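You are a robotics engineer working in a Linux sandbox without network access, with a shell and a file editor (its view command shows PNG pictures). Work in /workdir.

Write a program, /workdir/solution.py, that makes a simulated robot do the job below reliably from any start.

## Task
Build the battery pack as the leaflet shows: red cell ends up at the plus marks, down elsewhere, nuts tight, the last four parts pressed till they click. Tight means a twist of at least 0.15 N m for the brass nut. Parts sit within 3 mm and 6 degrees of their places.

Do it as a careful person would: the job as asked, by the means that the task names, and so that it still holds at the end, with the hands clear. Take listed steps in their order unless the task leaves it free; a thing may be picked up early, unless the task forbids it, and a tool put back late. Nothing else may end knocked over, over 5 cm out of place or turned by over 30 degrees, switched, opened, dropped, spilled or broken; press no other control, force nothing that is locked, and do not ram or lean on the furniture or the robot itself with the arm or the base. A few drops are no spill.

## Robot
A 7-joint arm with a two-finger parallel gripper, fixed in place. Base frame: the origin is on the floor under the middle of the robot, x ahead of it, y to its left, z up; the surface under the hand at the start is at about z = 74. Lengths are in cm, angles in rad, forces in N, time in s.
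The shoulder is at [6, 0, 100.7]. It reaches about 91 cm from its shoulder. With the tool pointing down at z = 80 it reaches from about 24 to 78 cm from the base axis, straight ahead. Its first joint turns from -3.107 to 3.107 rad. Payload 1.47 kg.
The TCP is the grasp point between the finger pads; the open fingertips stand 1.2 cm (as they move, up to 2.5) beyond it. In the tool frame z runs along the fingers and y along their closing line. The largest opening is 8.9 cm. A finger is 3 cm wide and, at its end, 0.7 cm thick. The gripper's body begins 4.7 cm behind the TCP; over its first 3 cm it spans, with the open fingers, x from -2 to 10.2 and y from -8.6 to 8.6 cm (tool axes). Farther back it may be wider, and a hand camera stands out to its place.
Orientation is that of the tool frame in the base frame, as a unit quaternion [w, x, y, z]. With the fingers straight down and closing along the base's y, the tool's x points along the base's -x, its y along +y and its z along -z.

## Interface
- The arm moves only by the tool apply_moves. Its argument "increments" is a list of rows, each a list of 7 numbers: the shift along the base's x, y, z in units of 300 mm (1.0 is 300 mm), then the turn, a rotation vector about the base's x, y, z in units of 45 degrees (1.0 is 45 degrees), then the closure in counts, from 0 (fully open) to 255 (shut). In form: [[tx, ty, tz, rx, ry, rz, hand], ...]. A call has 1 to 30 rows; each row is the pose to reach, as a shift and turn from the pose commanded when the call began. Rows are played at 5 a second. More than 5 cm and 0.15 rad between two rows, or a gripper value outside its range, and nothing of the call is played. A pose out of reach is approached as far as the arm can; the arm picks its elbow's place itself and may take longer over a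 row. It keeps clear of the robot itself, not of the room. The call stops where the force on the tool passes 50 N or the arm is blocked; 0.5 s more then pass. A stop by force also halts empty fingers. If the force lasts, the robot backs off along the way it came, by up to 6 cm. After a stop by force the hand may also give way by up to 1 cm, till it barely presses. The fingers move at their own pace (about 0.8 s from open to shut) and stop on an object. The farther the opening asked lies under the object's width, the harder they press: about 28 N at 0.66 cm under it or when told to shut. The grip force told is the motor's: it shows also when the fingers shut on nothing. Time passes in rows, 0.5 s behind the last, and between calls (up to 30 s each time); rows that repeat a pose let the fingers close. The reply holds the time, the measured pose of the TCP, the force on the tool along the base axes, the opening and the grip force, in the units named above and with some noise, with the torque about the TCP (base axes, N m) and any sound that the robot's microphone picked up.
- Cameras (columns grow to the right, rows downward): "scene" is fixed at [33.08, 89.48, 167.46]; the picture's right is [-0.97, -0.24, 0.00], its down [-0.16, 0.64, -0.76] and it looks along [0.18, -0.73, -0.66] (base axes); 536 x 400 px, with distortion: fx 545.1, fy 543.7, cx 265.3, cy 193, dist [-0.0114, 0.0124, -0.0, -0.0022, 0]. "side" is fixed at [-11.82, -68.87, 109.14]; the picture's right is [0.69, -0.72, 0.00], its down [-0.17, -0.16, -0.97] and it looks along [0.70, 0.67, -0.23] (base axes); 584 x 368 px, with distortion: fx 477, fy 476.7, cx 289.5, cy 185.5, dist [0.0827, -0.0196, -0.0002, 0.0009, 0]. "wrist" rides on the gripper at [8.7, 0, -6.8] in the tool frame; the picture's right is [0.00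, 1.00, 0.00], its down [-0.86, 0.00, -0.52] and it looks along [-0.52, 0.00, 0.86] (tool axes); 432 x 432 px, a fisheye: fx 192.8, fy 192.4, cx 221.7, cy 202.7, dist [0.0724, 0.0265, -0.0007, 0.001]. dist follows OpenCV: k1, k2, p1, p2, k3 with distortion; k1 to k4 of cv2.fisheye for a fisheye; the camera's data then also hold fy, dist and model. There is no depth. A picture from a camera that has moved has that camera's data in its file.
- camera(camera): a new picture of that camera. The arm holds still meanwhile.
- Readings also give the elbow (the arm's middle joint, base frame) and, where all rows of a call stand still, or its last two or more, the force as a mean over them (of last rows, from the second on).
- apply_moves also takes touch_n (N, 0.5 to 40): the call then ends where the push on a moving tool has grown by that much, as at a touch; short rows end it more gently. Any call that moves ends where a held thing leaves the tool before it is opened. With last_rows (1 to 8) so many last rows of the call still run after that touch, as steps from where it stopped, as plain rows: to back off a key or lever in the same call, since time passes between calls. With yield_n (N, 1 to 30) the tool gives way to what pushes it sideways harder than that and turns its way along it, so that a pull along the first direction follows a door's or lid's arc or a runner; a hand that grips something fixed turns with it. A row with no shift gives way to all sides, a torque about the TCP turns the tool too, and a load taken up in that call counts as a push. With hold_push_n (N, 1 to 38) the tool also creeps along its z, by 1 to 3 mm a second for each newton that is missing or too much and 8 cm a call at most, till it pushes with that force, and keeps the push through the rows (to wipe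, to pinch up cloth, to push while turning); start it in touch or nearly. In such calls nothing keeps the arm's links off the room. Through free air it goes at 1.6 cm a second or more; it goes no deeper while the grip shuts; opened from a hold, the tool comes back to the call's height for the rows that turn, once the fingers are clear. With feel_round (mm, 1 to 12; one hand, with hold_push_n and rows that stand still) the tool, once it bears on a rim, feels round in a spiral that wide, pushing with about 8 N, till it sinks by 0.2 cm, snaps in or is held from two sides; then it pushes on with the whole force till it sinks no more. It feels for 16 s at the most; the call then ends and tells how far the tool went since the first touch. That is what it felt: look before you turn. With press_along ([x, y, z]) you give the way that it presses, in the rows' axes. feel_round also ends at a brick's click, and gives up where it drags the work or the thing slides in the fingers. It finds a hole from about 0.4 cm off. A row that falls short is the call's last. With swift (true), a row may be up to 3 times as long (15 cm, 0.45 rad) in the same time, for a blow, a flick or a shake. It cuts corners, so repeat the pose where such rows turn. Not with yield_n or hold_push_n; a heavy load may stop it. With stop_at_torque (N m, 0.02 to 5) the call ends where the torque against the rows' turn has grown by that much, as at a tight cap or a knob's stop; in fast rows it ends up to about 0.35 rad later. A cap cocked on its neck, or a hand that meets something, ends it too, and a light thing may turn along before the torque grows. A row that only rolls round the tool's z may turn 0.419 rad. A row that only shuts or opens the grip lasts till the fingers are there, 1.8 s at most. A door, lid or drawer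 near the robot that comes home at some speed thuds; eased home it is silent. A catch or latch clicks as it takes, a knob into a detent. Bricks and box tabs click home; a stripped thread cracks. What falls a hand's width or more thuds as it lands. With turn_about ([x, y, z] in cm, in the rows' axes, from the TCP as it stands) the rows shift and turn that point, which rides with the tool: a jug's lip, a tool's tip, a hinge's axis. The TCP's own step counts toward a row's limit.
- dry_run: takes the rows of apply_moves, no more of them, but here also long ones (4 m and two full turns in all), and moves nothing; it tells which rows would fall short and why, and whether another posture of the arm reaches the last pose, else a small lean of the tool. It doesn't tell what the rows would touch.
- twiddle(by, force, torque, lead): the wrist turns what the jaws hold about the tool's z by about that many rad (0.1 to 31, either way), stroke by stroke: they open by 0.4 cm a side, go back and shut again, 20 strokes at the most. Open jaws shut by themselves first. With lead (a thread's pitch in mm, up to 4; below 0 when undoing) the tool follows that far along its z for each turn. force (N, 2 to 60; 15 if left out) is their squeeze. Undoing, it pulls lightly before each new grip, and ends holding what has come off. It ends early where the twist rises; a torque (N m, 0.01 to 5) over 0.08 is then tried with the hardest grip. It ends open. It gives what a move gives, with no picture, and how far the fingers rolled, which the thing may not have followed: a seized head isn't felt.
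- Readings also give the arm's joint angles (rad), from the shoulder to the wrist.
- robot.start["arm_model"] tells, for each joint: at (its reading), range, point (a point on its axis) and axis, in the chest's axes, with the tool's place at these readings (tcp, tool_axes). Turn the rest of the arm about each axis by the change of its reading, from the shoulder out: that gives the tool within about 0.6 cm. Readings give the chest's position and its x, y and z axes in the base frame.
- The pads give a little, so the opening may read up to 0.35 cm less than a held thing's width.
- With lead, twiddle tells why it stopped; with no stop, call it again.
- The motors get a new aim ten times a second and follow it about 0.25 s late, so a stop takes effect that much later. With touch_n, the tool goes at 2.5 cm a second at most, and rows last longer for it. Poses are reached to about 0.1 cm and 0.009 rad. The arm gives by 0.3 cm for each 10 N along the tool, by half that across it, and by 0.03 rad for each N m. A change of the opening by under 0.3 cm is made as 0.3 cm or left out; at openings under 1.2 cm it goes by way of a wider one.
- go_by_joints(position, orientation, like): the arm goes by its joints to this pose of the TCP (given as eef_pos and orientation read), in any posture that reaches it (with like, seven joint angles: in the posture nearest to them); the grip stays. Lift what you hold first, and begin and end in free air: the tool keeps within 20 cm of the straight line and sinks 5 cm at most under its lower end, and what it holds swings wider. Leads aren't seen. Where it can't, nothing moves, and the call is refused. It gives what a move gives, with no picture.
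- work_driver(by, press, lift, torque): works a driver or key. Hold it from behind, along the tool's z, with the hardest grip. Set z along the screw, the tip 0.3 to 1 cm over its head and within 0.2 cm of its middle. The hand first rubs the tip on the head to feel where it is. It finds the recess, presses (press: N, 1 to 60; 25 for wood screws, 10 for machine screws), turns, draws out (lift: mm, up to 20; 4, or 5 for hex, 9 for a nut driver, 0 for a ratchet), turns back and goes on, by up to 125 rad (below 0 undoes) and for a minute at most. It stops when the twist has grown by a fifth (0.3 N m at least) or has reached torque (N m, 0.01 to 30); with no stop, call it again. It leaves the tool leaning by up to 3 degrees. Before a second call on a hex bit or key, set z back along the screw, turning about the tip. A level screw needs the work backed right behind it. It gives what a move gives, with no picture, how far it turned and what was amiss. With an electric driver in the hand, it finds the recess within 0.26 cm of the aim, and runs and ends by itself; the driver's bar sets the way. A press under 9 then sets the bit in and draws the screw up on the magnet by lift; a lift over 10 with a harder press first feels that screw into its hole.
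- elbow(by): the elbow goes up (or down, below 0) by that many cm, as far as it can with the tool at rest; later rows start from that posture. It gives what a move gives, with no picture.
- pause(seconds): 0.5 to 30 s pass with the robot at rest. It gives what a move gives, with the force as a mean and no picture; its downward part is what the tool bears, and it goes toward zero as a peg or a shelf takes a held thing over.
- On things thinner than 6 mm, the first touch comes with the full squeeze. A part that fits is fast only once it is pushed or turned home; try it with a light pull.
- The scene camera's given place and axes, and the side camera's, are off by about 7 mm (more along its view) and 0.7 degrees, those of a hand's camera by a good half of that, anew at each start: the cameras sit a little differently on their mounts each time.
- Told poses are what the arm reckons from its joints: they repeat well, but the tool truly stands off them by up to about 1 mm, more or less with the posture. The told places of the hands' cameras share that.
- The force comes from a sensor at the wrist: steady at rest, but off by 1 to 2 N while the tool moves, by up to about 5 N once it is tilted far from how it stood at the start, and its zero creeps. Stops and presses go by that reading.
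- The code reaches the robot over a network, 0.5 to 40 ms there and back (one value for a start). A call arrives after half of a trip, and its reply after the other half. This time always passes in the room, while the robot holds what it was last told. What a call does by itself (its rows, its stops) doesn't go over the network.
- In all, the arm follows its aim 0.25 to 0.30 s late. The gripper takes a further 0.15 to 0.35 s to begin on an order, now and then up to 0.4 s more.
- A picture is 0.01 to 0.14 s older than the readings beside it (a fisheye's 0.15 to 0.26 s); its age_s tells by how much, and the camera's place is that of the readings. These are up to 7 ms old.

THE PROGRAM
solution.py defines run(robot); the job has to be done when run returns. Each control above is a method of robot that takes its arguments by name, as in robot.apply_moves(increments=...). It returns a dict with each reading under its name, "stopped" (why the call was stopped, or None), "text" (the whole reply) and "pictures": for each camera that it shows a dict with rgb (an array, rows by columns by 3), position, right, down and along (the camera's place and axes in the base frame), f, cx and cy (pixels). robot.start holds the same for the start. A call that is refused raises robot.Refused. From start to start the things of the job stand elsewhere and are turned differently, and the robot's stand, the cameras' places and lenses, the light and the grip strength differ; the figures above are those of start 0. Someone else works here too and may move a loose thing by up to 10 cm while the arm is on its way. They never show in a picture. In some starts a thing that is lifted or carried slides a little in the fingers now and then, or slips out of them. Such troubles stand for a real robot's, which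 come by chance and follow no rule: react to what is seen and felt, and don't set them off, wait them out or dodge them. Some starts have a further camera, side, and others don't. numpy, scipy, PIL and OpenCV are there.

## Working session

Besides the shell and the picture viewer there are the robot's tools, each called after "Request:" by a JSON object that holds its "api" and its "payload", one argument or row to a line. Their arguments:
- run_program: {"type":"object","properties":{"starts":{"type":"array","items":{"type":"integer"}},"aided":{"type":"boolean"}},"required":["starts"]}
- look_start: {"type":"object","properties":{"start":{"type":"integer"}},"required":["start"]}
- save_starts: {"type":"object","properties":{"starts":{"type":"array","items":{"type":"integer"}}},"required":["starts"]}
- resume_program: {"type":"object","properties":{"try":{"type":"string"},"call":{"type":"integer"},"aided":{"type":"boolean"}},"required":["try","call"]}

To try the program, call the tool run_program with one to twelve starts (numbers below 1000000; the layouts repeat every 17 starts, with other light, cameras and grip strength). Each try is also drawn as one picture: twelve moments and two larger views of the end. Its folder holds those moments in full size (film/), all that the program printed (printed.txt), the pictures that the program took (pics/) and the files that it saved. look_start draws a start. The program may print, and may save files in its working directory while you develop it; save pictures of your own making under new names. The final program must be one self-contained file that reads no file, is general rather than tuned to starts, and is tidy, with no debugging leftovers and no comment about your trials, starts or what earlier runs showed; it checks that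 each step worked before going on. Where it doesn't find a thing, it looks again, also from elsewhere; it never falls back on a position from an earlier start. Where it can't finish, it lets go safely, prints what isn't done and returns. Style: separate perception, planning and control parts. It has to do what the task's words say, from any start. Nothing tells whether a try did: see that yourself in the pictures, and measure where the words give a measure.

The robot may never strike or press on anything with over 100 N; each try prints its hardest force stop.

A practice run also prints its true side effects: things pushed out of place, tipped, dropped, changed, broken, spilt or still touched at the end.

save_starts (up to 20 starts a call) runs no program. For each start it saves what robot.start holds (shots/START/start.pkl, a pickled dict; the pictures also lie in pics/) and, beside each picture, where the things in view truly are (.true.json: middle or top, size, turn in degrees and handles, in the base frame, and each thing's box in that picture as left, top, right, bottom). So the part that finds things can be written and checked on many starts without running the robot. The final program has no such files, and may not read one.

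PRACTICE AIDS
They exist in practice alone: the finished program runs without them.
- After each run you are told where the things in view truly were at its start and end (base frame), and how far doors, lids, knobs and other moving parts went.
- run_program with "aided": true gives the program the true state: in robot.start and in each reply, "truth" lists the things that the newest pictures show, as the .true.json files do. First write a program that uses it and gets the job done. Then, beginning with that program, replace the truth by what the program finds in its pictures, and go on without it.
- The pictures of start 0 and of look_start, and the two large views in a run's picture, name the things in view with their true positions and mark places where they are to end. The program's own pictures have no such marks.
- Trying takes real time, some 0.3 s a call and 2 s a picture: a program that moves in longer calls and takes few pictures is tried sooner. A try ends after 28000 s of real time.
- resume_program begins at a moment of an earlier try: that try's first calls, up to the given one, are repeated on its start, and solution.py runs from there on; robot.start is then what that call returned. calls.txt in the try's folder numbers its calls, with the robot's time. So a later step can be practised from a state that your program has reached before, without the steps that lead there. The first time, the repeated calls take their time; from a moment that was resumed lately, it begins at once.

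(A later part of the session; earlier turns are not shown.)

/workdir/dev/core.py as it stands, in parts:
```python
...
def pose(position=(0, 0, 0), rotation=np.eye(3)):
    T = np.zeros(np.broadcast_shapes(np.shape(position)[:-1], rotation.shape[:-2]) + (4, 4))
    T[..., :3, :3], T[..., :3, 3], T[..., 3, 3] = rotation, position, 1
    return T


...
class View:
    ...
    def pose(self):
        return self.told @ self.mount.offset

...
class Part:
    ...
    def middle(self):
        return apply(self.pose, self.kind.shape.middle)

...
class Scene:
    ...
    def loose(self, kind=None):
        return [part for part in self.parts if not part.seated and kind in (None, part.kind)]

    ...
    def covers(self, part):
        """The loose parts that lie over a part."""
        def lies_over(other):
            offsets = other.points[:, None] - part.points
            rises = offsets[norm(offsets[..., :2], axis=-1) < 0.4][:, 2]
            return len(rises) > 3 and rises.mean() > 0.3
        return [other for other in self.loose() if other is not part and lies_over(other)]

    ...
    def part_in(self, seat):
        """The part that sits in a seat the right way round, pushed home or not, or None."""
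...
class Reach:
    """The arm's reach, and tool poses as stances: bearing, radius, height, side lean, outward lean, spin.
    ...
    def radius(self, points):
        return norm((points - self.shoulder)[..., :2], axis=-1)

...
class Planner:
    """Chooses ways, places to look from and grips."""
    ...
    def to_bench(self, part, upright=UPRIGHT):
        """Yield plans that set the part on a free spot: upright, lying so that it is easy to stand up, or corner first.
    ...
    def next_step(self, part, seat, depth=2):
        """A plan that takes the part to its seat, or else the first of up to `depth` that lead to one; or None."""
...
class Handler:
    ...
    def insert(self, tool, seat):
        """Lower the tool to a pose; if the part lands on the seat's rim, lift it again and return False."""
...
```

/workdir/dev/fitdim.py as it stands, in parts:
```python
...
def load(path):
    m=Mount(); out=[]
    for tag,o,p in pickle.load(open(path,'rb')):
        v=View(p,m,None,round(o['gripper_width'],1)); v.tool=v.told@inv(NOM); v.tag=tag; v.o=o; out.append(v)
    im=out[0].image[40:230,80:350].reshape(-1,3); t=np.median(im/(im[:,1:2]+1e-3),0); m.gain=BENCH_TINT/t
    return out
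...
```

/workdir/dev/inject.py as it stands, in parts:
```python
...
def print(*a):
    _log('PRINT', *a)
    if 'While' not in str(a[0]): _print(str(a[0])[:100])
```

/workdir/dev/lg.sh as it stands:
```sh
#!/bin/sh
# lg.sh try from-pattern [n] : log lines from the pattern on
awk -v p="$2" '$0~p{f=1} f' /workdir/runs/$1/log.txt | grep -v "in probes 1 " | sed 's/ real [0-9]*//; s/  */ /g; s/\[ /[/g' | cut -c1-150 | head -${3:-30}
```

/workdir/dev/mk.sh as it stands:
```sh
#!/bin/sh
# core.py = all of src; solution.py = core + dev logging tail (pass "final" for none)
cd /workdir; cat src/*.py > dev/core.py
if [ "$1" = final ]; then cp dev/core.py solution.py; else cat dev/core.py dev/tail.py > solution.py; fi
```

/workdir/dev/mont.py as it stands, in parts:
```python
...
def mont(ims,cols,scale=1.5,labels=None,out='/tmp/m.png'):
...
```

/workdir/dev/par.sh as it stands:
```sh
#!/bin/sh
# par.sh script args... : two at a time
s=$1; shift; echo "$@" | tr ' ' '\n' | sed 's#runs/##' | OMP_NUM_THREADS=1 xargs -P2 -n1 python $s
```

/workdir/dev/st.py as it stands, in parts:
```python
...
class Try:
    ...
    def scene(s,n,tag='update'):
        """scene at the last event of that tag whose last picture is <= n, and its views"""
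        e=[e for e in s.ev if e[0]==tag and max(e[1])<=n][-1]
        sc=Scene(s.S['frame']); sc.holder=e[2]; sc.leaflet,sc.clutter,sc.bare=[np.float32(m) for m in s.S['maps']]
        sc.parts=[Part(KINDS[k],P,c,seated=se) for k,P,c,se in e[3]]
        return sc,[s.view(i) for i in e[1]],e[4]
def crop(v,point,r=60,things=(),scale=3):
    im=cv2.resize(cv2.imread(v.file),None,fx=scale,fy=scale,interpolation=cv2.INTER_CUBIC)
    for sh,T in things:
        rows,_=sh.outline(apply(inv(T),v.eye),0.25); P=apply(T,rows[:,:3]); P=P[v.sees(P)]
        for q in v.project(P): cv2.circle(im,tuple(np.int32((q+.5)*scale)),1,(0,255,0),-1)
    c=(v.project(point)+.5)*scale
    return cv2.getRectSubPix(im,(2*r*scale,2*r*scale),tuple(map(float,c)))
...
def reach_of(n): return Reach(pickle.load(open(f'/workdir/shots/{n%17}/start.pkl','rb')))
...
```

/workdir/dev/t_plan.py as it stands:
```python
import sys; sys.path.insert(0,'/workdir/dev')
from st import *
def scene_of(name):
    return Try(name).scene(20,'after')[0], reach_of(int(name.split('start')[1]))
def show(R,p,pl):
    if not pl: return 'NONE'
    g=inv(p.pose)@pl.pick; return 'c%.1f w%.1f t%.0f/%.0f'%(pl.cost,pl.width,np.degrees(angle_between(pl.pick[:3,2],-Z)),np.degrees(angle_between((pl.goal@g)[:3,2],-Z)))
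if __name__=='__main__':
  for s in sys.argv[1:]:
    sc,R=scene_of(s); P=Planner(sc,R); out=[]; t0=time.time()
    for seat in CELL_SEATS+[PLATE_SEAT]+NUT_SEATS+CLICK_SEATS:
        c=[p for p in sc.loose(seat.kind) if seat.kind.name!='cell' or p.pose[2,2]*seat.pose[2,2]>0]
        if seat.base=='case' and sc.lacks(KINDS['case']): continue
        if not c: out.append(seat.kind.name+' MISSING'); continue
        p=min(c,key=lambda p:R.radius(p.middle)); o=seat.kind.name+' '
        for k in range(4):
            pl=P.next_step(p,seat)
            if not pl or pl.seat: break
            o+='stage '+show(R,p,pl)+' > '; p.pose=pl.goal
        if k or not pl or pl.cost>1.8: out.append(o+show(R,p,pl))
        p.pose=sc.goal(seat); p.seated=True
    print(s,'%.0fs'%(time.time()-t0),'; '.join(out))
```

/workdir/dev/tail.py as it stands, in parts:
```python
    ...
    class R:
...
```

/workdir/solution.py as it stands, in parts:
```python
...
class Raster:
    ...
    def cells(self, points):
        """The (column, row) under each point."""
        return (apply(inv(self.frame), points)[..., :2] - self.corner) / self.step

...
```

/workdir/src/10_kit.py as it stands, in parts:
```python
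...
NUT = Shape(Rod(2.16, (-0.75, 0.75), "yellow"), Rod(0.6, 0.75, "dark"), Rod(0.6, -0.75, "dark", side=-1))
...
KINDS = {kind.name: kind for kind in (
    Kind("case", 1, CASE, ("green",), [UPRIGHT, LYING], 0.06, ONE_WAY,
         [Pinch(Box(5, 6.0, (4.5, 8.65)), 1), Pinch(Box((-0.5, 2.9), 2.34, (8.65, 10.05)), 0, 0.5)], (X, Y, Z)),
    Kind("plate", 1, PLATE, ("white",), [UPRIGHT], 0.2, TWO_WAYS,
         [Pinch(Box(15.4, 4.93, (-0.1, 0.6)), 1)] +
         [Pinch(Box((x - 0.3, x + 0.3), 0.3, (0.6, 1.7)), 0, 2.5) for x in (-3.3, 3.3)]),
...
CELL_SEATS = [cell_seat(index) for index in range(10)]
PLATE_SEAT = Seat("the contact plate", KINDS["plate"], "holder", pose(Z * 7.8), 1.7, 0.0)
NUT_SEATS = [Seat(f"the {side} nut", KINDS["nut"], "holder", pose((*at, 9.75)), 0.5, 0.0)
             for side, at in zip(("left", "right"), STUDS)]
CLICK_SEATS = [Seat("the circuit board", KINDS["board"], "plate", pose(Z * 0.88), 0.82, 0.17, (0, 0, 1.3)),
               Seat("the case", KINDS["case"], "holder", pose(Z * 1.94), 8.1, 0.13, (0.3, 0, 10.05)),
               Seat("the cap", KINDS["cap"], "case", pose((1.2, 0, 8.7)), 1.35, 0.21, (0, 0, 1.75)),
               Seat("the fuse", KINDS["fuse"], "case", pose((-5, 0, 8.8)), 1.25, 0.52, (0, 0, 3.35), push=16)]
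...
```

```bash
cd /workdir && cat > dev/t_drop.py <<'EOF'
import sys; sys.path.insert(0,'/workdir/dev')
from t_plan import *
name,n,kind=sys.argv[1].split(':'); t=Try(name); sc,views,truth=t.scene(int(n),'after'); R=reach_of(int(name.split('start')[1])); P=Planner(sc,R)
seats=[s for s in CELL_SEATS+[PLATE_SEAT]+NUT_SEATS+CLICK_SEATS if s.kind.name==kind and not sc.part_in(s)]
for p in sc.loose(KINDS[kind]):
    if kind=='cell' and abs(p.pose[2,2])>0.95: continue
    t0=time.time(); pl=P.next_step(p,seats[0]); a=next(P.to_bench(p),None)
    print(sys.argv[1],p,'r%.0f'%R.radius(p.middle),'ax',p.pose[:3,2],'covers',sc.covers(p),'|',show(R,p,pl),pl and bool(pl.seat),'| aside',show(R,p,a),'%.0fs'%(time.time()-t0))
EOF
sh dev/par.sh dev/t_drop.py 034_start55:160:cell 034_start58:67:cell 034_start58:146:cell 034_start58:243:cell 034_start62:161:cell 034_start62:237:cell 034_start62:340:nut 034_start63:225:board
```

```text
034_start55:160:cell cell[71.6  13.59 74.9 ] t90 s0.92 r67 ax [-0.84  0.54  0.  ] covers [] | c2.9 w1.8 t15/0 False | aside c2.9 w1.8 t15/0 23s
034_start58:67:cell cell[64.87 24.66 74.94] t90 s0.90 r64 ax [-0.75  0.66  0.  ] covers [] | c6.5 w6.5 t30/30 False | aside c6.4 w6.5 t30/30 72s
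034_start58:67:cell cell[65.5  27.46 74.94] t90 s0.91 r66 ax [-0.79  0.62 -0.  ] covers [] | c4.7 w6.5 t15/0 False | aside c4.7 w6.5 t15/0 66s
034_start58:146:cell cell[64.89 24.67 74.94] t90 s0.88 r64 ax [-0.75  0.66  0.  ] covers [] | NONE None | aside NONE 73s
034_start58:146:cell cell[65.28 27.12 74.94] t90 s0.88 r65 ax [-0.79  0.61  0.  ] covers [] | c4.4 w6.5 t0/0 False | aside c4.4 w6.5 t0/0 58s
034_start58:146:cell cell[71.19 36.22 77.37] t89 s0.94 r75 ax [ 0.18 -0.98  0.01] covers [] | c1.8 w1.8 t16/0 False | aside c4.1 w1.8 t37/52 7s
034_start62:237:cell cell[85.12 27.91 74.87] t90 s0.88 r84 ax [ 0.66 -0.75 -0.  ] covers [] | c4.9 w6.5 t45/0 False | aside c4.9 w6.5 t45/0 68s
034_start62:340:nut nut[68.77  8.26 74.74] t0 s0.74 r63 ax [-0.  0.  1.] covers [] | c0.9 w2.2 t0/0 True | aside c1.0 w2.2 t0/0 5s
034_start63:225:board board[67.95 -8.61 75.82] t16 s0.54 r63 ax [-0.27 -0.07  0.96] covers [] | c0.9 w2.8 t1/15 True | aside c1.0 w2.8 t16/0 3s
034_start58:243:cell cell[64.9  24.66 74.94] t90 s0.87 r64 ax [-0.75  0.66  0.  ] covers [] | NONE None | aside NONE 69s
034_start58:243:cell cell[65.28 27.13 74.94] t90 s0.88 r65 ax [-0.79  0.61  0.  ] covers [] | c4.4 w6.5 t0/0 False | aside c4.4 w6.5 t0/0 58s
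034_start58:243:cell cell[71.22 36.15 77.35] t90 s0.86 r75 ax [ 0.18 -0.98  0.01] covers [] | c1.9 w1.8 t17/0 False | aside c4.0 w1.8 t37/52 8s
```

```bash
cd /workdir
sh dev/par.sh dev/t_plan.py runs/031_start3* runs/031_start45 runs/029_start9 2>&1 | cut -c1-250; sh dev/mk.sh; tail -3 solution.py
```

```text
031_start35 18s case stage c2.9 w3.4 t0/0 > stage c3.7 w3.4 t37/53 > c0.5 w6.0 t0/0; fuse c3.9 w2.9 t30/60
031_start38 24s nut MISSING; case stage c2.4 w3.4 t0/0 > stage c3.6 w3.4 t52/38 > c0.5 w6.0 t0/0; fuse stage c2.2 w2.9 t0/0 > c3.5 w2.9 t38/52
031_start45 17s plate c2.8 w0.6 t7/7; case stage c1.9 w3.4 t0/0 > stage c3.3 w3.4 t53/37 > c0.4 w6.0 t0/0; fuse stage c1.3 w2.9 t0/0 > c3.4 w2.9 t37/52
031_start34 88s board stage c9.0 w3.4 t47/53 > c0.2 w2.0 t15/0; case stage c4.1 w3.4 t38/53 > c0.4 w6.0 t0/0; fuse stage c2.1 w2.9 t0/0 > c3.5 w2.9 t38/53
029_start9 33s case stage c2.8 w3.4 t0/0 > stage c3.5 w3.4 t52/38 > c0.4 w6.0 t0/0; fuse stage c4.2 w2.9 t23/22 > c3.9 w2.9 t30/60
    try: _run(R())
    except Exception: _log(_tb.format_exc()); raise
    _log('END real %.0f' % (_time.time() - _S['t0']))
```

Request:
{"api": "run_program", "payload": {
  "starts": [72,79,82,84,73,80,75,70],
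  "aided": true
}}

```text
start 72: the program ran to its end; ended at 1757 s after 679 calls; force stops 0; side effects: lock follower was pushed out of place; picture: runs/035_start72/film.png
truly, at the start (base frame, cm): battery cell middle [38.9, 35.4, 77.2], turned 83.0 degrees; battery cell middle [59.0, 30.2, 77.8], turned 90.0 degrees; battery cell middle [63.4, 30.2, 77.8], turned 90.0 degrees; battery cell middle [58.9, 34.6, 77.8], turned 90.0 degrees; battery cell middle [59.3, 43.5, 77.2], turned 53.0 degrees; battery cell middle [72.2, 30.2, 77.8], turned 90.0 degrees; battery cell middle [72.1, 34.6, 77.8], turned 90.0 degrees; battery cell middle [37.3, 19.5, 77.2], turned -90.0 degrees; battery cell middle [67.8, 30.2, 77.8], turned 90.0 degrees; battery cell middle [63.3, 34.6, 77.8], turned 90.0 degrees; contact plate middle [71.6, -0.7, 76.1], turned 172.0 degrees; brass nut middle [70.1, 24.4, 74.7], turned 137.0 degrees; brass nut middle [72.2, 18.7, 74.7], turned 96.0 degrees; circuit board middle [71.5, 17.0, 75.8], turned -1.0 degrees; pack case middle [50.9, -19.2, 77.0], turned 40.0 degrees; blade fuse middle [47.0, 18.9, 74.4], turned -117.0 degrees
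truly, at the end (base frame, cm): battery cell middle [56.3, 13.0, 78.5], turned 51.0 degrees; battery cell middle [58.9, 15.4, 78.5], turned 147.0 degrees; battery cell middle [58.9, 17.8, 78.5], turned -8.0 degrees; battery cell middle [56.2, 15.4, 78.5], turned 71.0 degrees; battery cell middle [56.3, 8.3, 78.5], turned -52.0 degrees; battery cell middle [56.3, 17.7, 78.5], turned 88.0 degrees; battery cell middle [56.3, 10.7, 78.5], turned 84.0 degrees; battery cell middle [58.9, 13.1, 78.5], turned -35.0 degrees; battery cell middle [58.9, 10.7, 78.5], turned 172.0 degrees; battery cell middle [58.9, 8.3, 78.5], turned 154.0 degrees; contact plate middle [57.6, 13.1, 82.6], turned -90.0 degrees; brass nut middle [57.6, 19.7, 83.3], turned 111.0 degrees; brass nut middle [72.2, 18.7, 74.7], turned 96.0 degrees; circuit board middle [71.5, 17.0, 75.8], turned -1.0 degrees; pack case middle [50.9, -19.2, 77.0], turned 40.0 degrees; blade fuse middle [47.0, 18.9, 74.4], turned -117.0 degrees
Stopped: the right nut does not take the thread. Not done: screwing on the right nut, tightening the nuts, clicking in the circuit

start 79: the program ran to its end; ended at 2188 s after 1054 calls; force stops 0; side effects: none; picture: runs/035_start79/film.png
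truly, at the start (base frame, cm): battery cell middle [44.5, 12.1, 77.2], turned -24.0 degrees; battery cell middle [56.7, 12.3, 77.8], turned 90.0 degrees; battery cell middle [61.1, 12.3, 77.8], turned 90.0 degrees; battery cell middle [56.7, 16.7, 77.8], turned 90.0 degrees; battery cell middle [55.1, 25.2, 77.2], turned -46.0 degrees; battery cell middle [78.9, -1.9, 77.2], turned -14.0 degrees; battery cell middle [69.9, 16.7, 77.8], turned 90.0 degrees; battery cell middle [44.9, 4.2, 77.2], turned -45.0 degrees; battery cell middle [65.5, 12.3, 77.8], turned 90.0 degrees; battery cell middle [59.4, 26.7, 77.2], turned -163.0 degrees; contact plate middle [63.8, -37.2, 76.2], turned 47.0 degrees; brass nut middle [70.9, 6.3, 74.7], turned -40.0 degrees; brass nut middle [64.3, 0.7, 74.7], turned -154.0 degrees; circuit board middle [73.1, -15.8, 74.6], turned -10.0 degrees; pack case middle [43.2, -25.0, 77.0], turned -137.0 degrees; blade fuse middle [68.3, 24.6, 74.4], turned -172.0 degrees
truly, at the end (base frame, cm): battery cell middle [56.3, -2.3, 78.5], turned -41.0 degrees; battery cell middle [58.9, -4.7, 78.5], turned 34.0 degrees; battery cell middle [58.9, -7.1, 78.5], turned -10.0 degrees; battery cell middle [56.3, -4.7, 78.5], turned 67.0 degrees; battery cell middle [56.3, -7.0, 78.5], turned 18.0 degrees; battery cell middle [58.9, -11.7, 78.5], turned 95.0 degrees; battery cell middle [56.3, -9.4, 78.5], turned 64.0 degrees; battery cell middle [58.9, -2.3, 78.5], turned -119.0 degrees; battery cell middle [58.9, -9.4, 78.5], turned -12.0 degrees; battery cell middle [56.3, -11.8, 78.5], turned 107.0 degrees; contact plate middle [57.6, -7.1, 82.6], turned 89.0 degrees; brass nut middle [57.6, -13.6, 83.1], turned -12.0 degrees; brass nut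 middle [57.6, -0.4, 83.1], turned -179.0 degrees; circuit board middle [57.6, -7.1, 83.3], turned -90.0 degrees; pack case middle [57.6, -7.0, 81.0], turned -90.0 degrees; blade fuse middle [57.6, -2.0, 86.4], turned 90.0 degrees
While placing cell 3 of the front row: stopped in row 4: the held thing left the tool; the commanded pose is now the measured one
The battery pack is built.

start 82: the program ran to its end; ended at 2138 s after 1021 calls; force stops 0; side effects: none; picture: runs/035_start82/film.png
truly, at the start (base frame, cm): battery cell middle [40.4, 20.6, 77.2], turned 85.0 degrees; battery cell middle [56.7, 27.3, 77.8], turned 90.0 degrees; battery cell middle [48.3, 17.7, 77.2], turned -21.0 degrees; battery cell middle [56.7, 31.7, 77.8], turned 90.0 degrees; battery cell middle [57.4, 37.4, 77.2], turned 18.0 degrees; battery cell middle [75.9, 21.0, 77.2], turned -11.0 degrees; battery cell middle [69.9, 31.7, 77.8], turned 90.0 degrees; battery cell middle [52.1, 21.6, 77.2], turned 164.0 degrees; battery cell middle [65.5, 27.3, 77.8], turned 90.0 degrees; battery cell middle [61.1, 31.7, 77.8], turned 90.0 degrees; contact plate middle [66.6, -12.8, 76.4], turned -98.0 degrees; brass nut middle [67.4, 18.6, 74.7], turned 68.0 degrees; brass nut middle [74.9, 4.8, 74.7], turned -46.0 degrees; circuit board middle [66.4, 5.6, 76.3], turned -16.0 degrees; pack case middle [45.9, -9.3, 77.0], turned -88.0 degrees; blade fuse middle [45.5, 11.5, 74.4], turned 31.0 degrees
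truly, at the end (base frame, cm): battery cell middle [58.9, 3.2, 78.5], turned 114.0 degrees; battery cell middle [58.9, 10.3, 78.5], turned 147.0 degrees; battery cell middle [58.9, 12.7, 78.5], turned -101.0 degrees; battery cell middle [56.3, 10.3, 78.5], turned 76.0 degrees; battery cell middle [56.3, 3.2, 78.5], turned -72.0 degrees; battery cell middle [56.3, 12.7, 78.5], turned -20.0 degrees; battery cell middle [56.3, 5.6, 78.5], turned 99.0 degrees; battery cell middle [58.9, 8.0, 78.5], turned -123.0 degrees; battery cell middle [58.9, 5.6, 78.5], turned 145.0 degrees; battery cell middle [56.3, 8.0, 78.5], turned 73.0 degrees; contact plate middle [57.6, 8.0, 82.6], turned 90.0 degrees; brass nut middle [57.6, 14.6, 83.1], turned 4.0 degrees; brass nut middle [57.6, 1.4, 83.1], turned -11.0 degrees; circuit board middle [57.6, 8.0, 83.3], turned 90.0 degrees; pack case middle [57.6, 8.0, 81.0], turned -90.0 degrees; blade fuse middle [57.6, 12.9, 86.4], turned 90.0 degrees
While placing the right nut: the nut has moved
While placing the circuit board: the fingers did not get hold of the board
The battery pack is built.

start 84: the program ran to its end; ended at 2136 s after 1036 calls; force stops 0; side effects: none; picture: runs/035_start84/film.png
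truly, at the start (base frame, cm): battery cell middle [36.2, 3.8, 77.2], turned 73.0 degrees; battery cell middle [61.7, 12.3, 77.8], turned 90.0 degrees; battery cell middle [65.6, 8.7, 77.2], turned 124.0 degrees; battery cell middle [61.7, 16.7, 77.8], turned 90.0 degrees; battery cell middle [70.5, 16.7, 77.8], turned 90.0 degrees; battery cell middle [71.9, 6.3, 77.2], turned -144.0 degrees; battery cell middle [74.9, 16.7, 77.8], turned 90.0 degrees; battery cell middle [45.9, 12.4, 77.2], turned -115.0 degrees; battery cell middle [70.5, 12.3, 77.8], turned 90.0 degrees; battery cell middle [63.6, 28.0, 77.2], turned -95.0 degrees; contact plate middle [49.3, -25.6, 74.8], turned -99.0 degrees; brass nut middle [69.4, -1.4, 74.7], turned 151.0 degrees; brass nut middle [75.8, -2.7, 74.7], turned -84.0 degrees; circuit board middle [68.7, -36.3, 75.8], turned 73.0 degrees; pack case middle [59.7, -38.6, 77.0], turned 91.0 degrees; blade fuse middle [45.2, -11.5, 74.4], turned 113.0 degrees
truly, at the end (base frame, cm): battery cell middle [61.3, -7.0, 78.5], turned -19.0 degrees; battery cell middle [63.9, -4.6, 78.5], turned 33.0 degrees; battery cell middle [63.9, -2.3, 78.5], turned 49.0 degrees; battery cell middle [61.3, -4.6, 78.5], turned 95.0 degrees; battery cell middle [63.9, -11.7, 78.5], turned 140.0 degrees; battery cell middle [63.9, -7.0, 78.5], turned 124.0 degrees; battery cell middle [61.3, -9.3, 78.5], turned 110.0 degrees; battery cell middle [61.3, -2.3, 78.5], turned -102.0 degrees; battery cell middle [63.9, -9.3, 78.5], turned 34.0 degrees; battery cell middle [61.3, -11.7, 78.5], turned -179.0 degrees; contact plate middle [62.7, -7.0, 82.6], turned -90.0 degrees; brass nut middle [62.6, -0.4, 83.1], turned 111.0 degrees; brass nut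 middle [62.6, -13.6, 83.1], turned -173.0 degrees; circuit board middle [62.7, -7.0, 83.3], turned 90.0 degrees; pack case middle [62.6, -7.0, 81.0], turned -90.0 degrees; blade fuse middle [62.6, -1.9, 86.4], turned 90.0 degrees
While placing the contact plate: the plate has moved
The battery pack is built.

start 73: the program ran to its end; ended at 38 s after 33 calls; force stops 0; side effects: none; picture: runs/035_start73/film.png
truly, at the start (base frame, cm): battery cell middle [44.1, 7.9, 77.2], turned -36.0 degrees; battery cell middle [56.7, 17.3, 77.8], turned 90.0 degrees; battery cell middle [62.5, 13.4, 77.2], turned -63.0 degrees; battery cell middle [56.7, 21.7, 77.8], turned 90.0 degrees; battery cell middle [66.0, 32.9, 77.2], turned 137.0 degrees; battery cell middle [74.0, 10.0, 77.2], turned -164.0 degrees; battery cell middle [69.9, 21.7, 77.8], turned 90.0 degrees; battery cell middle [48.9, 6.1, 77.2], turned 81.0 degrees; battery cell middle [65.5, 17.3, 77.8], turned 90.0 degrees; battery cell middle [61.1, 21.7, 77.8], turned 90.0 degrees; contact plate middle [47.4, -6.4, 75.3], turned -114.0 degrees; brass nut middle [68.3, 8.0, 74.7], turned 113.0 degrees; brass nut middle [68.6, -11.5, 74.7], turned 96.0 degrees; circuit board middle [80.7, -30.7, 75.0], turned 46.0 degrees; pack case middle [44.0, -22.3, 77.0], turned 9.0 degrees; blade fuse middle [74.7, -14.2, 74.4], turned 82.0 degrees
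truly, at the end (base frame, cm): battery cell middle [44.1, 7.9, 77.2], turned -36.0 degrees; battery cell middle [56.7, 17.3, 77.8], turned 90.0 degrees; battery cell middle [62.5, 13.4, 77.2], turned -63.0 degrees; battery cell middle [56.7, 21.7, 77.8], turned 90.0 degrees; battery cell middle [66.0, 32.9, 77.2], turned 137.0 degrees; battery cell middle [74.0, 10.0, 77.2], turned -164.0 degrees; battery cell middle [69.9, 21.7, 77.8], turned 90.0 degrees; battery cell middle [48.9, 6.1, 77.2], turned 81.0 degrees; battery cell middle [65.5, 17.3, 77.8], turned 90.0 degrees; battery cell middle [61.1, 21.7, 77.8], turned 90.0 degrees; contact plate middle [47.4, -6.4, 75.3], turned -114.0 degrees; brass nut middle [68.3, 8.0, 74.7], turned 113.0 degrees; brass nut middle [68.6, -11.5, 74.7], turned 96.0 degrees; circuit board middle [80.7, -30.7, 75.0], turned 46.0 degrees; pack case middle [44.0, -22.3, 77.0], turned 9.0 degrees; blade fuse middle [74.7, -14.2, 74.4], turned 82.0 degrees
Stopped: the arm fell short of its aim. Not done: the whole job.

start 80: the program ran to its end; ended at 2067 s after 1003 calls; force stops 0; side effects: none; picture: runs/035_start80/film.png
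truly, at the start (base frame, cm): battery cell middle [30.1, 13.3, 77.2], turned 171.0 degrees; battery cell middle [56.7, 17.3, 77.8], turned 90.0 degrees; battery cell middle [61.9, 10.8, 77.2], turned 66.0 degrees; battery cell middle [56.7, 21.7, 77.8], turned 90.0 degrees; battery cell middle [61.4, 26.1, 77.2], turned 79.0 degrees; battery cell middle [73.5, 4.7, 77.2], turned -81.0 degrees; battery cell middle [69.9, 21.7, 77.8], turned 90.0 degrees; battery cell middle [46.0, 0.5, 77.2], turned -141.0 degrees; battery cell middle [65.5, 17.3, 77.8], turned 90.0 degrees; battery cell middle [61.1, 21.7, 77.8], turned 90.0 degrees; contact plate middle [64.0, -19.9, 76.3], turned -99.0 degrees; brass nut middle [70.0, 9.1, 74.7], turned 82.0 degrees; brass nut middle [66.6, 0.6, 74.7], turned 73.0 degrees; circuit board middle [71.7, -24.0, 76.2], turned 77.0 degrees; pack case middle [53.1, -28.6, 79.0], turned -93.0 degrees; blade fuse middle [64.9, 36.1, 74.4], turned -46.0 degrees
truly, at the end (base frame, cm): battery cell middle [56.4, -6.7, 78.5], turned 87.0 degrees; battery cell middle [58.9, 0.4, 78.5], turned 145.0 degrees; battery cell middle [58.9, -1.9, 78.5], turned -32.0 degrees; battery cell middle [56.3, 0.4, 78.5], turned 56.0 degrees; battery cell middle [56.3, -2.0, 78.5], turned 86.0 degrees; battery cell middle [58.9, -6.7, 78.5], turned 162.0 degrees; battery cell middle [56.3, -4.3, 78.5], turned 62.0 degrees; battery cell middle [58.9, 2.7, 78.5], turned 154.0 degrees; battery cell middle [58.9, -4.3, 78.5], turned -12.0 degrees; battery cell middle [56.3, 2.7, 78.5], turned 94.0 degrees; contact plate middle [57.6, -1.9, 82.6], turned 90.0 degrees; brass nut middle [57.6, -8.5, 83.1], turned 48.0 degrees; brass nut middle [57.6,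 4.7, 83.1], turned -3.0 degrees; circuit board middle [57.6, -1.9, 83.3], turned 90.0 degrees; pack case middle [57.6, -1.9, 81.0], turned -90.0 degrees; blade fuse middle [57.7, 3.0, 86.4], turned -90.0 degrees
While placing the case: stopped in row 4: the held thing left the tool; the commanded pose is now the measured one
While placing the case: stopped in row 7: the held thing left the tool; the commanded pose is now the measured one
The battery pack is built.

start 75: the program ran to its end; ended at 1987 s after 951 calls; force stops 0; side effects: none; picture: runs/035_start75/film.png
truly, at the start (base frame, cm): battery cell middle [42.1, 41.6, 77.2], turned -94.0 degrees; battery cell middle [56.7, 32.3, 77.8], turned 90.0 degrees; battery cell middle [73.8, 24.7, 77.2], turned -55.0 degrees; battery cell middle [56.7, 36.7, 77.8], turned 90.0 degrees; battery cell middle [54.2, 43.1, 77.2], turned -136.0 degrees; battery cell middle [68.3, 26.0, 77.2], turned -41.0 degrees; battery cell middle [69.9, 36.7, 77.8], turned 90.0 degrees; battery cell middle [41.8, 26.4, 77.2], turned 162.0 degrees; battery cell middle [65.5, 32.3, 77.8], turned 90.0 degrees; battery cell middle [69.0, 42.5, 77.2], turned 13.0 degrees; contact plate middle [59.9, -16.5, 75.2], turned 71.0 degrees; brass nut middle [60.3, 26.4, 74.7], turned -106.0 degrees; brass nut middle [64.9, 17.9, 74.7], turned -177.0 degrees; circuit board middle [74.1, -20.7, 75.8], turned 29.0 degrees; pack case middle [45.5, -8.3, 77.0], turned 86.0 degrees; blade fuse middle [76.0, 4.5, 74.4], turned 36.0 degrees
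truly, at the end (base frame, cm): battery cell middle [56.3, 8.3, 78.5], turned 153.0 degrees; battery cell middle [58.9, 15.4, 78.5], turned 151.0 degrees; battery cell middle [58.9, 13.0, 78.5], turned 11.0 degrees; battery cell middle [56.3, 15.3, 78.5], turned 55.0 degrees; battery cell middle [56.3, 17.7, 78.5], turned -153.0 degrees; battery cell middle [58.9, 17.7, 78.5], turned -116.0 degrees; battery cell middle [56.3, 10.6, 78.5], turned 106.0 degrees; battery cell middle [58.9, 8.3, 78.5], turned -175.0 degrees; battery cell middle [58.9, 10.6, 78.5], turned 154.0 degrees; battery cell middle [56.3, 13.0, 78.5], turned 20.0 degrees; contact plate middle [57.6, 13.0, 82.6], turned 90.0 degrees; brass nut middle [57.6, 6.4, 83.1], turned 152.0 degrees; brass nut middle [57.6, 19.6, 83.1], turned 79.0 degrees; circuit board middle [57.6, 13.0, 83.3], turned 90.0 degrees; pack case middle [57.6, 13.0, 81.0], turned -90.0 degrees; blade fuse middle [57.6, 18.0, 86.4], turned 90.0 degrees
The battery pack is built.

start 70: the program ran to its end; ended at 2092 s after 993 calls; force stops 0; side effects: none; picture: runs/035_start70/film.png
truly, at the start (base frame, cm): battery cell middle [42.6, 28.1, 77.2], turned -19.0 degrees; battery cell middle [58.6, 13.7, 77.8], turned 95.0 degrees; battery cell middle [63.0, 14.0, 77.8], turned 95.0 degrees; battery cell middle [58.3, 18.1, 77.8], turned 95.0 degrees; battery cell middle [65.6, 26.6, 77.2], turned 83.0 degrees; battery cell middle [71.8, 14.8, 77.8], turned 95.0 degrees; battery cell middle [71.4, 19.2, 77.8], turned 95.0 degrees; battery cell middle [39.5, 20.7, 77.2], turned 18.0 degrees; battery cell middle [67.4, 14.4, 77.8], turned 95.0 degrees; battery cell middle [61.6, 33.1,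 77.2], turned -159.0 degrees; contact plate middle [68.9, -30.8, 75.4], turned 21.0 degrees; brass nut middle [67.5, 6.7, 74.7], turned -24.0 degrees; brass nut middle [70.8, 1.9, 74.7], turned 21.0 degrees; circuit board middle [75.9, -17.7, 75.9], turned -114.0 degrees; pack case middle [36.7, -6.8, 77.0], turned 115.0 degrees; blade fuse middle [77.2, -9.1, 74.4], turned -134.0 degrees
truly, at the end (base frame, cm): battery cell middle [56.3, -2.0, 78.5], turned -57.0 degrees; battery cell middle [58.9, 0.4, 78.5], turned 146.0 degrees; battery cell middle [58.9, 2.7, 78.5], turned 14.0 degrees; battery cell middle [56.3, 0.4, 78.5], turned 77.0 degrees; battery cell middle [56.3, 2.7, 78.5], turned 72.0 degrees; battery cell middle [58.9, -2.0, 78.5], turned 35.0 degrees; battery cell middle [56.4, -4.3, 78.5], turned 80.0 degrees; battery cell middle [58.9, -6.7, 78.5], turned 50.0 degrees; battery cell middle [58.9, -4.4, 78.5], turned -12.0 degrees; battery cell middle [56.3, -6.7, 78.5], turned 107.0 degrees; contact plate middle [57.7, -1.9, 82.6], turned -90.0 degrees; brass nut middle [57.6, 4.6, 83.1], turned -57.0 degrees; brass nut middle [57.6, -8.6, 83.1], turned -64.0 degrees; circuit board middle [57.7, -1.9, 83.3], turned -90.0 degrees; pack case middle [57.6, -2.0, 81.0], turned -90.0 degrees; blade fuse middle [57.6, 3.0, 86.4], turned 90.0 degrees
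The battery pack is built.
```

```bash
cd /workdir; head -2 runs/035_start72/log.txt | cut -c1-250; sh dev/lg.sh 035_start72 "transfer plate" 40; echo; cat runs/035_start73/log.txt; tail -5 runs/035_start73/calls.txt | cut -c1-400
```

```text
  76 #20 survey plat99 case98 fuse90 cap89 cell89 cell87 nut87 cell86 cell86 cell79 cell78 cell77 cell76 cell72 cell62 boar48 nut49 holder [57.6  13.03 74.04] real 209
 120 #23   seen cell [63.38 30.26 77.78] t0 err[-0.02  0.06 -0.02] dt0 s0.86
 751 #103 transfer plate c1.3 w4.9 tilt 15/0 to [57.59 13.03 81.84]
 774 #105 hand d[-0. -0. 0.08 0. -0.01 0. ] t0 err[0.03 0.02 -0.07] dt0 w 4.88
 799 #108 seen plate [57.54 12.95 82.62] t1 err[-0.06 0.05 0.02] dt1 s0.98
 813 #111 LOST board [71.55 17.69 75.85] t21 err[0.05 0.69 0.05] dt-19
 813 #111 seen nut [70.15 24.42 74.79] t0 err[0.05 0.02 0.09] dt0 s0.89
 813 #111 NEW board [71.52 17.05 75.76] t40 err[0.02 0.05 -0.04] dt-0 s0.75
 813 #111 transfer nut c0.5 w2.2 tilt 0/0 to [57.57 19.63 83.79]
 858 #116 seen nut [57.55 19.66 83.74] t0 err[-0.05 0.06 0.04] dt0 s0.70
 928 #117 screw 29.8 0.05 (15.533, False) [(-150.0, 83.5)]
 993 #118 screw 14.3 0.05 (14.294, False) [(111.0, 83.3)]
1007 #121 seen nut [57.58 19.64 83.29] t0 err[-0.02 0.04 -0.01] dt0 s0.73
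1024 #124 seen nut [51.62 -30.97 75.3 ] t4 err[-5.98 -50.57 -8. ] dt4 s0.76
1024 #124 transfer nut c0.1 w2.2 tilt 4/0 to [57.59 6.44 83.79]
1046 #126 hand d[-0. -0. 0.78 0. -0. -0. ] t0 err[-0.02 -13.24 2.21] dt0 w 1.87
1067 #129 seen nut [57.5 6.3 83.83] t0 err[-0.1 -13.3 0.53] dt0 s0.44
1141 #130 screw 31.4 0.05 (18.85, False) []
1195 #131 screw 12.6 0.05 (12.566, False) []
1211 #134 seen nut [57.82 6.5 83.86] t0 err[0.22 -13.1 0.56] dt0 s0.47
1284 #135 screw 31.4 0.05 (18.85, False) []
1360 #136 screw 12.6 0.05 (8.447, False) []
1393 #137 screw 4.1 0.05 (4.119, False) []
1397 #137 unwound [1.28 0.62 -1.49] [0.21 0.16 -0.09]
1412 #140 seen nut [57.67 6.65 83.86] t0 err[0.07 -13.05 0.56] dt0 s0.47
1488 #141 screw 31.4 0.05 (18.85, False) []
1543 #142 screw 12.6 0.05 (12.566, False) []
1557 #145 seen nut [57.63 6.58 83.88] t0 err[0.03 -13.12 0.58] dt0 s0.50
1634 #146 screw 31.4 0.05 (18.85, False) []
1712 #147 screw 12.6 0.05 (10.35, False) []
1736 #148 screw 2.2 0.05 (2.217, False) []
1740 #148 unwound [1.13 0.31 -1.15] [0.15 0.14 -0.03]
1754 #151 seen nut [57.8 6.39 83.85] t0 err[0.2 -13.31 0.55] dt0 s0.44
1754 #151 PRINT Stopped: the right nut does not take the thread. Not done: screwing on the right nut, tightening the nuts, clicking in the circuit boa
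1757 #151 END

  37 #10 PRINT Stopped: the arm fell short of its aim. Not done: the whole job.
  38 #10 END real 22
29 34.2 s apply_moves
30 35.2 s pause
31 35.2 s camera
32 37.2 s apply_moves
33 38.0 s apply_moves
```

View /workdir/runs/035_start72/film.png

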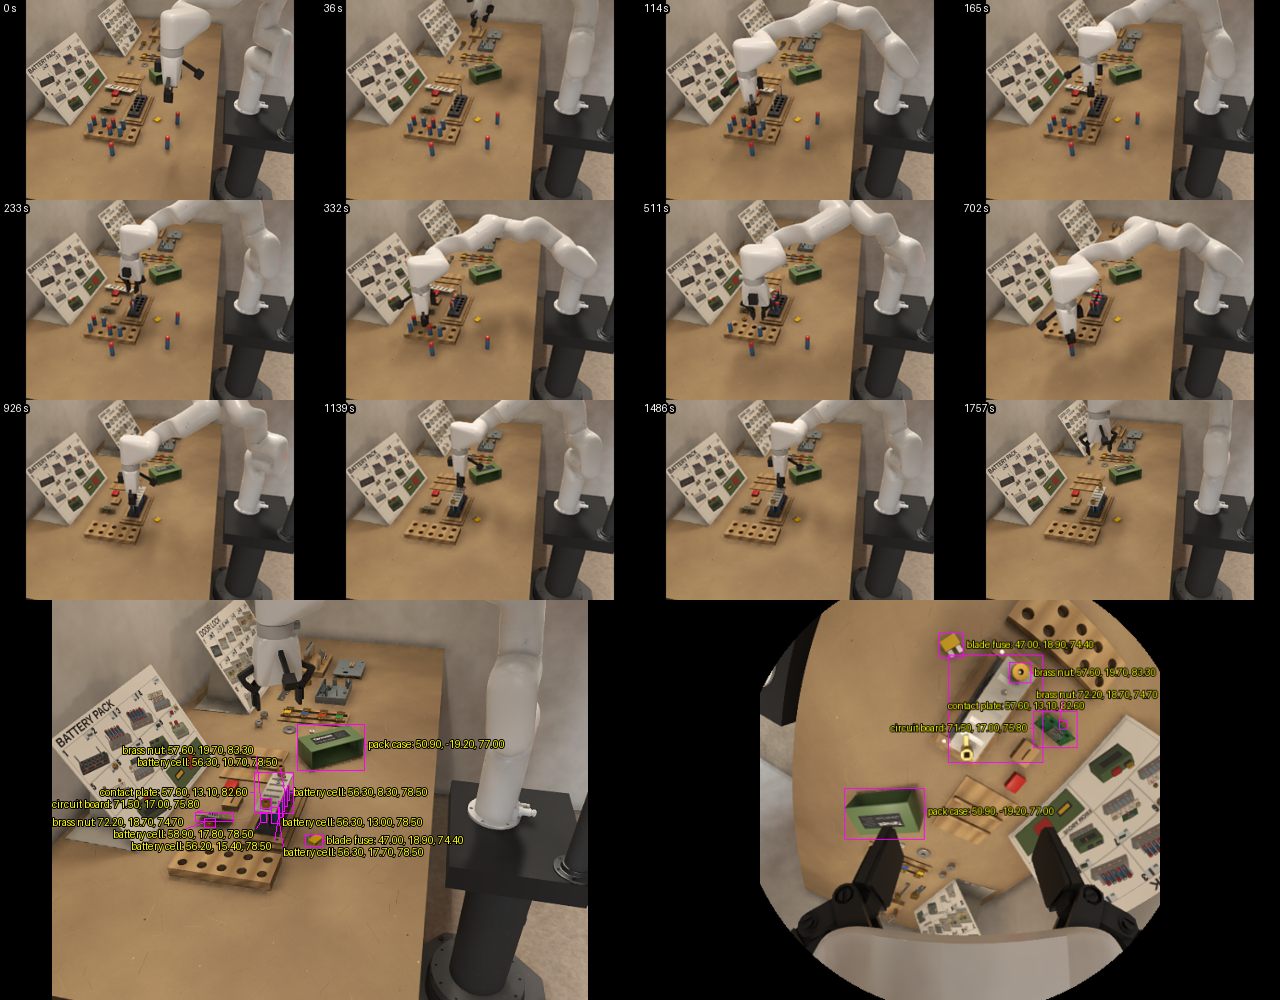

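```bash
cd /workdir && cat dev/mont.py; cat > /tmp/a.py <<'EOF'
import sys; sys.path.insert(0,'/workdir/dev')
from st import *
t=Try('035_start72'); ims=[]
for n,at in ((124,(51.6,-31)),(111,(70.1,24.4))):
    sc,views,tr=t.scene(n,'after'); p=min(sc.parts,key=lambda p:norm(p.middle[:2]-at))
    ims+=[crop(v,p.middle,32,[(NUT,p.pose)],5) for v in views]
mont(ims,3)
EOF
python /tmp/a.py; python - <<'EOF'
import pickle,glob,numpy as np,sys
sys.path.insert(0,'/workdir/dev')
from st import *
for f in sorted(glob.glob('/workdir/shots/*/start.pkl'),key=lambda f:int(f.split('/')[-2])):
    s=pickle.load(open(f,'rb')); R=Reach(s); print(f.split('/')[-2],R.shoulder,round(R.length,2),round(R.wrist_back,2),s['eef_pos'])
EOF
ls runs/035_start73 runs/035_start73/pics | head -50; cat runs/035_start73/pics/$(ls runs/035_start73/pics | grep json | tail -1)
```

```text
import sys,cv2,numpy as np
def mont(ims,cols,scale=1.5,labels=None,out='/tmp/m.png'):
    o=[]
    for i,im in enumerate(ims):
        im=cv2.resize(im,None,fx=scale,fy=scale,interpolation=cv2.INTER_CUBIC)
        if o and im.shape!=o[0].shape: im=cv2.resize(im,o[0].shape[1::-1])
        if labels: cv2.putText(im,str(labels[i]),(5,18),0,0.6,(0,255,255),2)
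        o.append(im)
    while len(o)%cols: o.append(o[0]*0)
    cv2.imwrite(out,np.vstack([np.hstack(o[i:i+cols]) for i in range(0,len(o),cols)]))
if __name__=='__main__':
    cols=int(sys.argv[1]); sc=float(sys.argv[2]); fs=sys.argv[3:]
    mont([cv2.imread(f) for f in fs],cols,sc,[f.split('/')[-1][:-4] for f in fs])
0 [  6.     0.01 100.7 ] 64.89 24.68 [41.01, -24.42, 107.14]
1 [  6.     0.   100.68] 64.88 24.68 [19.73, -46.62, 103.7]
2 [  6.     0.   100.71] 64.88 24.68 [25.87, 36.86, 103.76]
3 [  6.     0.01 100.68] 64.87 24.68 [43.37, -16.11, 99.26]
4 [  6.01   0.01 100.7 ] 64.88 24.68 [41.89, 33.15, 106.6]
5 [  6.01   0.01 100.7 ] 64.89 24.68 [45.37, 9.14, 99.37]
6 [  6.    0.  100.7] 64.89 24.68 [45.16, 3.67, 105.3]
7 [  6.     0.01 100.7 ] 64.88 24.68 [16.81, 44.84, 101.15]
8 [  6.    0.  100.7] 64.88 24.68 [37.76, 10.4, 107.49]
9 [  5.99  -0.01 100.7 ] 64.89 24.68 [39.55, 8.69, 107.66]
10 [  6.01   0.   100.69] 64.88 24.68 [23.96, 28.22, 100.64]
11 [  6.01   0.   100.7 ] 64.88 24.68 [47.74, -23.87, 109.88]
12 [  6.     0.01 100.72] 64.88 24.68 [40.45, -22.53, 107.97]
13 [  6.    -0.01 100.7 ] 64.89 24.69 [47.18, 7.64, 101.2]
14 [  6.01  -0.01 100.72] 64.88 24.67 [39.34, 36.13, 105.06]
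15 [  5.99   0.01 100.72] 64.89 24.68 [42.0, 10.15, 105.63]
16 [  6.     0.01 100.7 ] 64.89 24.68 [45.22, -28.43, 99.83]
runs/035_start73:
calls.txt
film
film.png
log.txt
pics
printed.txt
solution.py

runs/035_start73/pics:
000_scene.json
000_scene.png
000_side.json
000_side.png
000_wrist.json
000_wrist.png
005_wrist.json
005_wrist.png
008_wrist.json
008_wrist.png
012_wrist.json
012_wrist.png
015_wrist.json
015_wrist.png
019_wrist.json
019_wrist.png
022_wrist.json
022_wrist.png
026_wrist.json
026_wrist.png
029_wrist.json
029_wrist.png
033_wrist.json
033_wrist.png
036_wrist.json
036_wrist.png
{"position": [53.06, -40.62, 113.03], "right": [-0.6517, -0.7584, 0.0002], "down": [-0.7366, 0.633, 0.2384], "along": [-0.181, 0.1552, -0.9711], "f": 192.8, "cx": 221.7, "cy": 202.7, "fy": 192.4, "dist": [0.0724, 0.0265, -0.0007, 0.001], "model": "fisheye", "age_s": 0.185}
```

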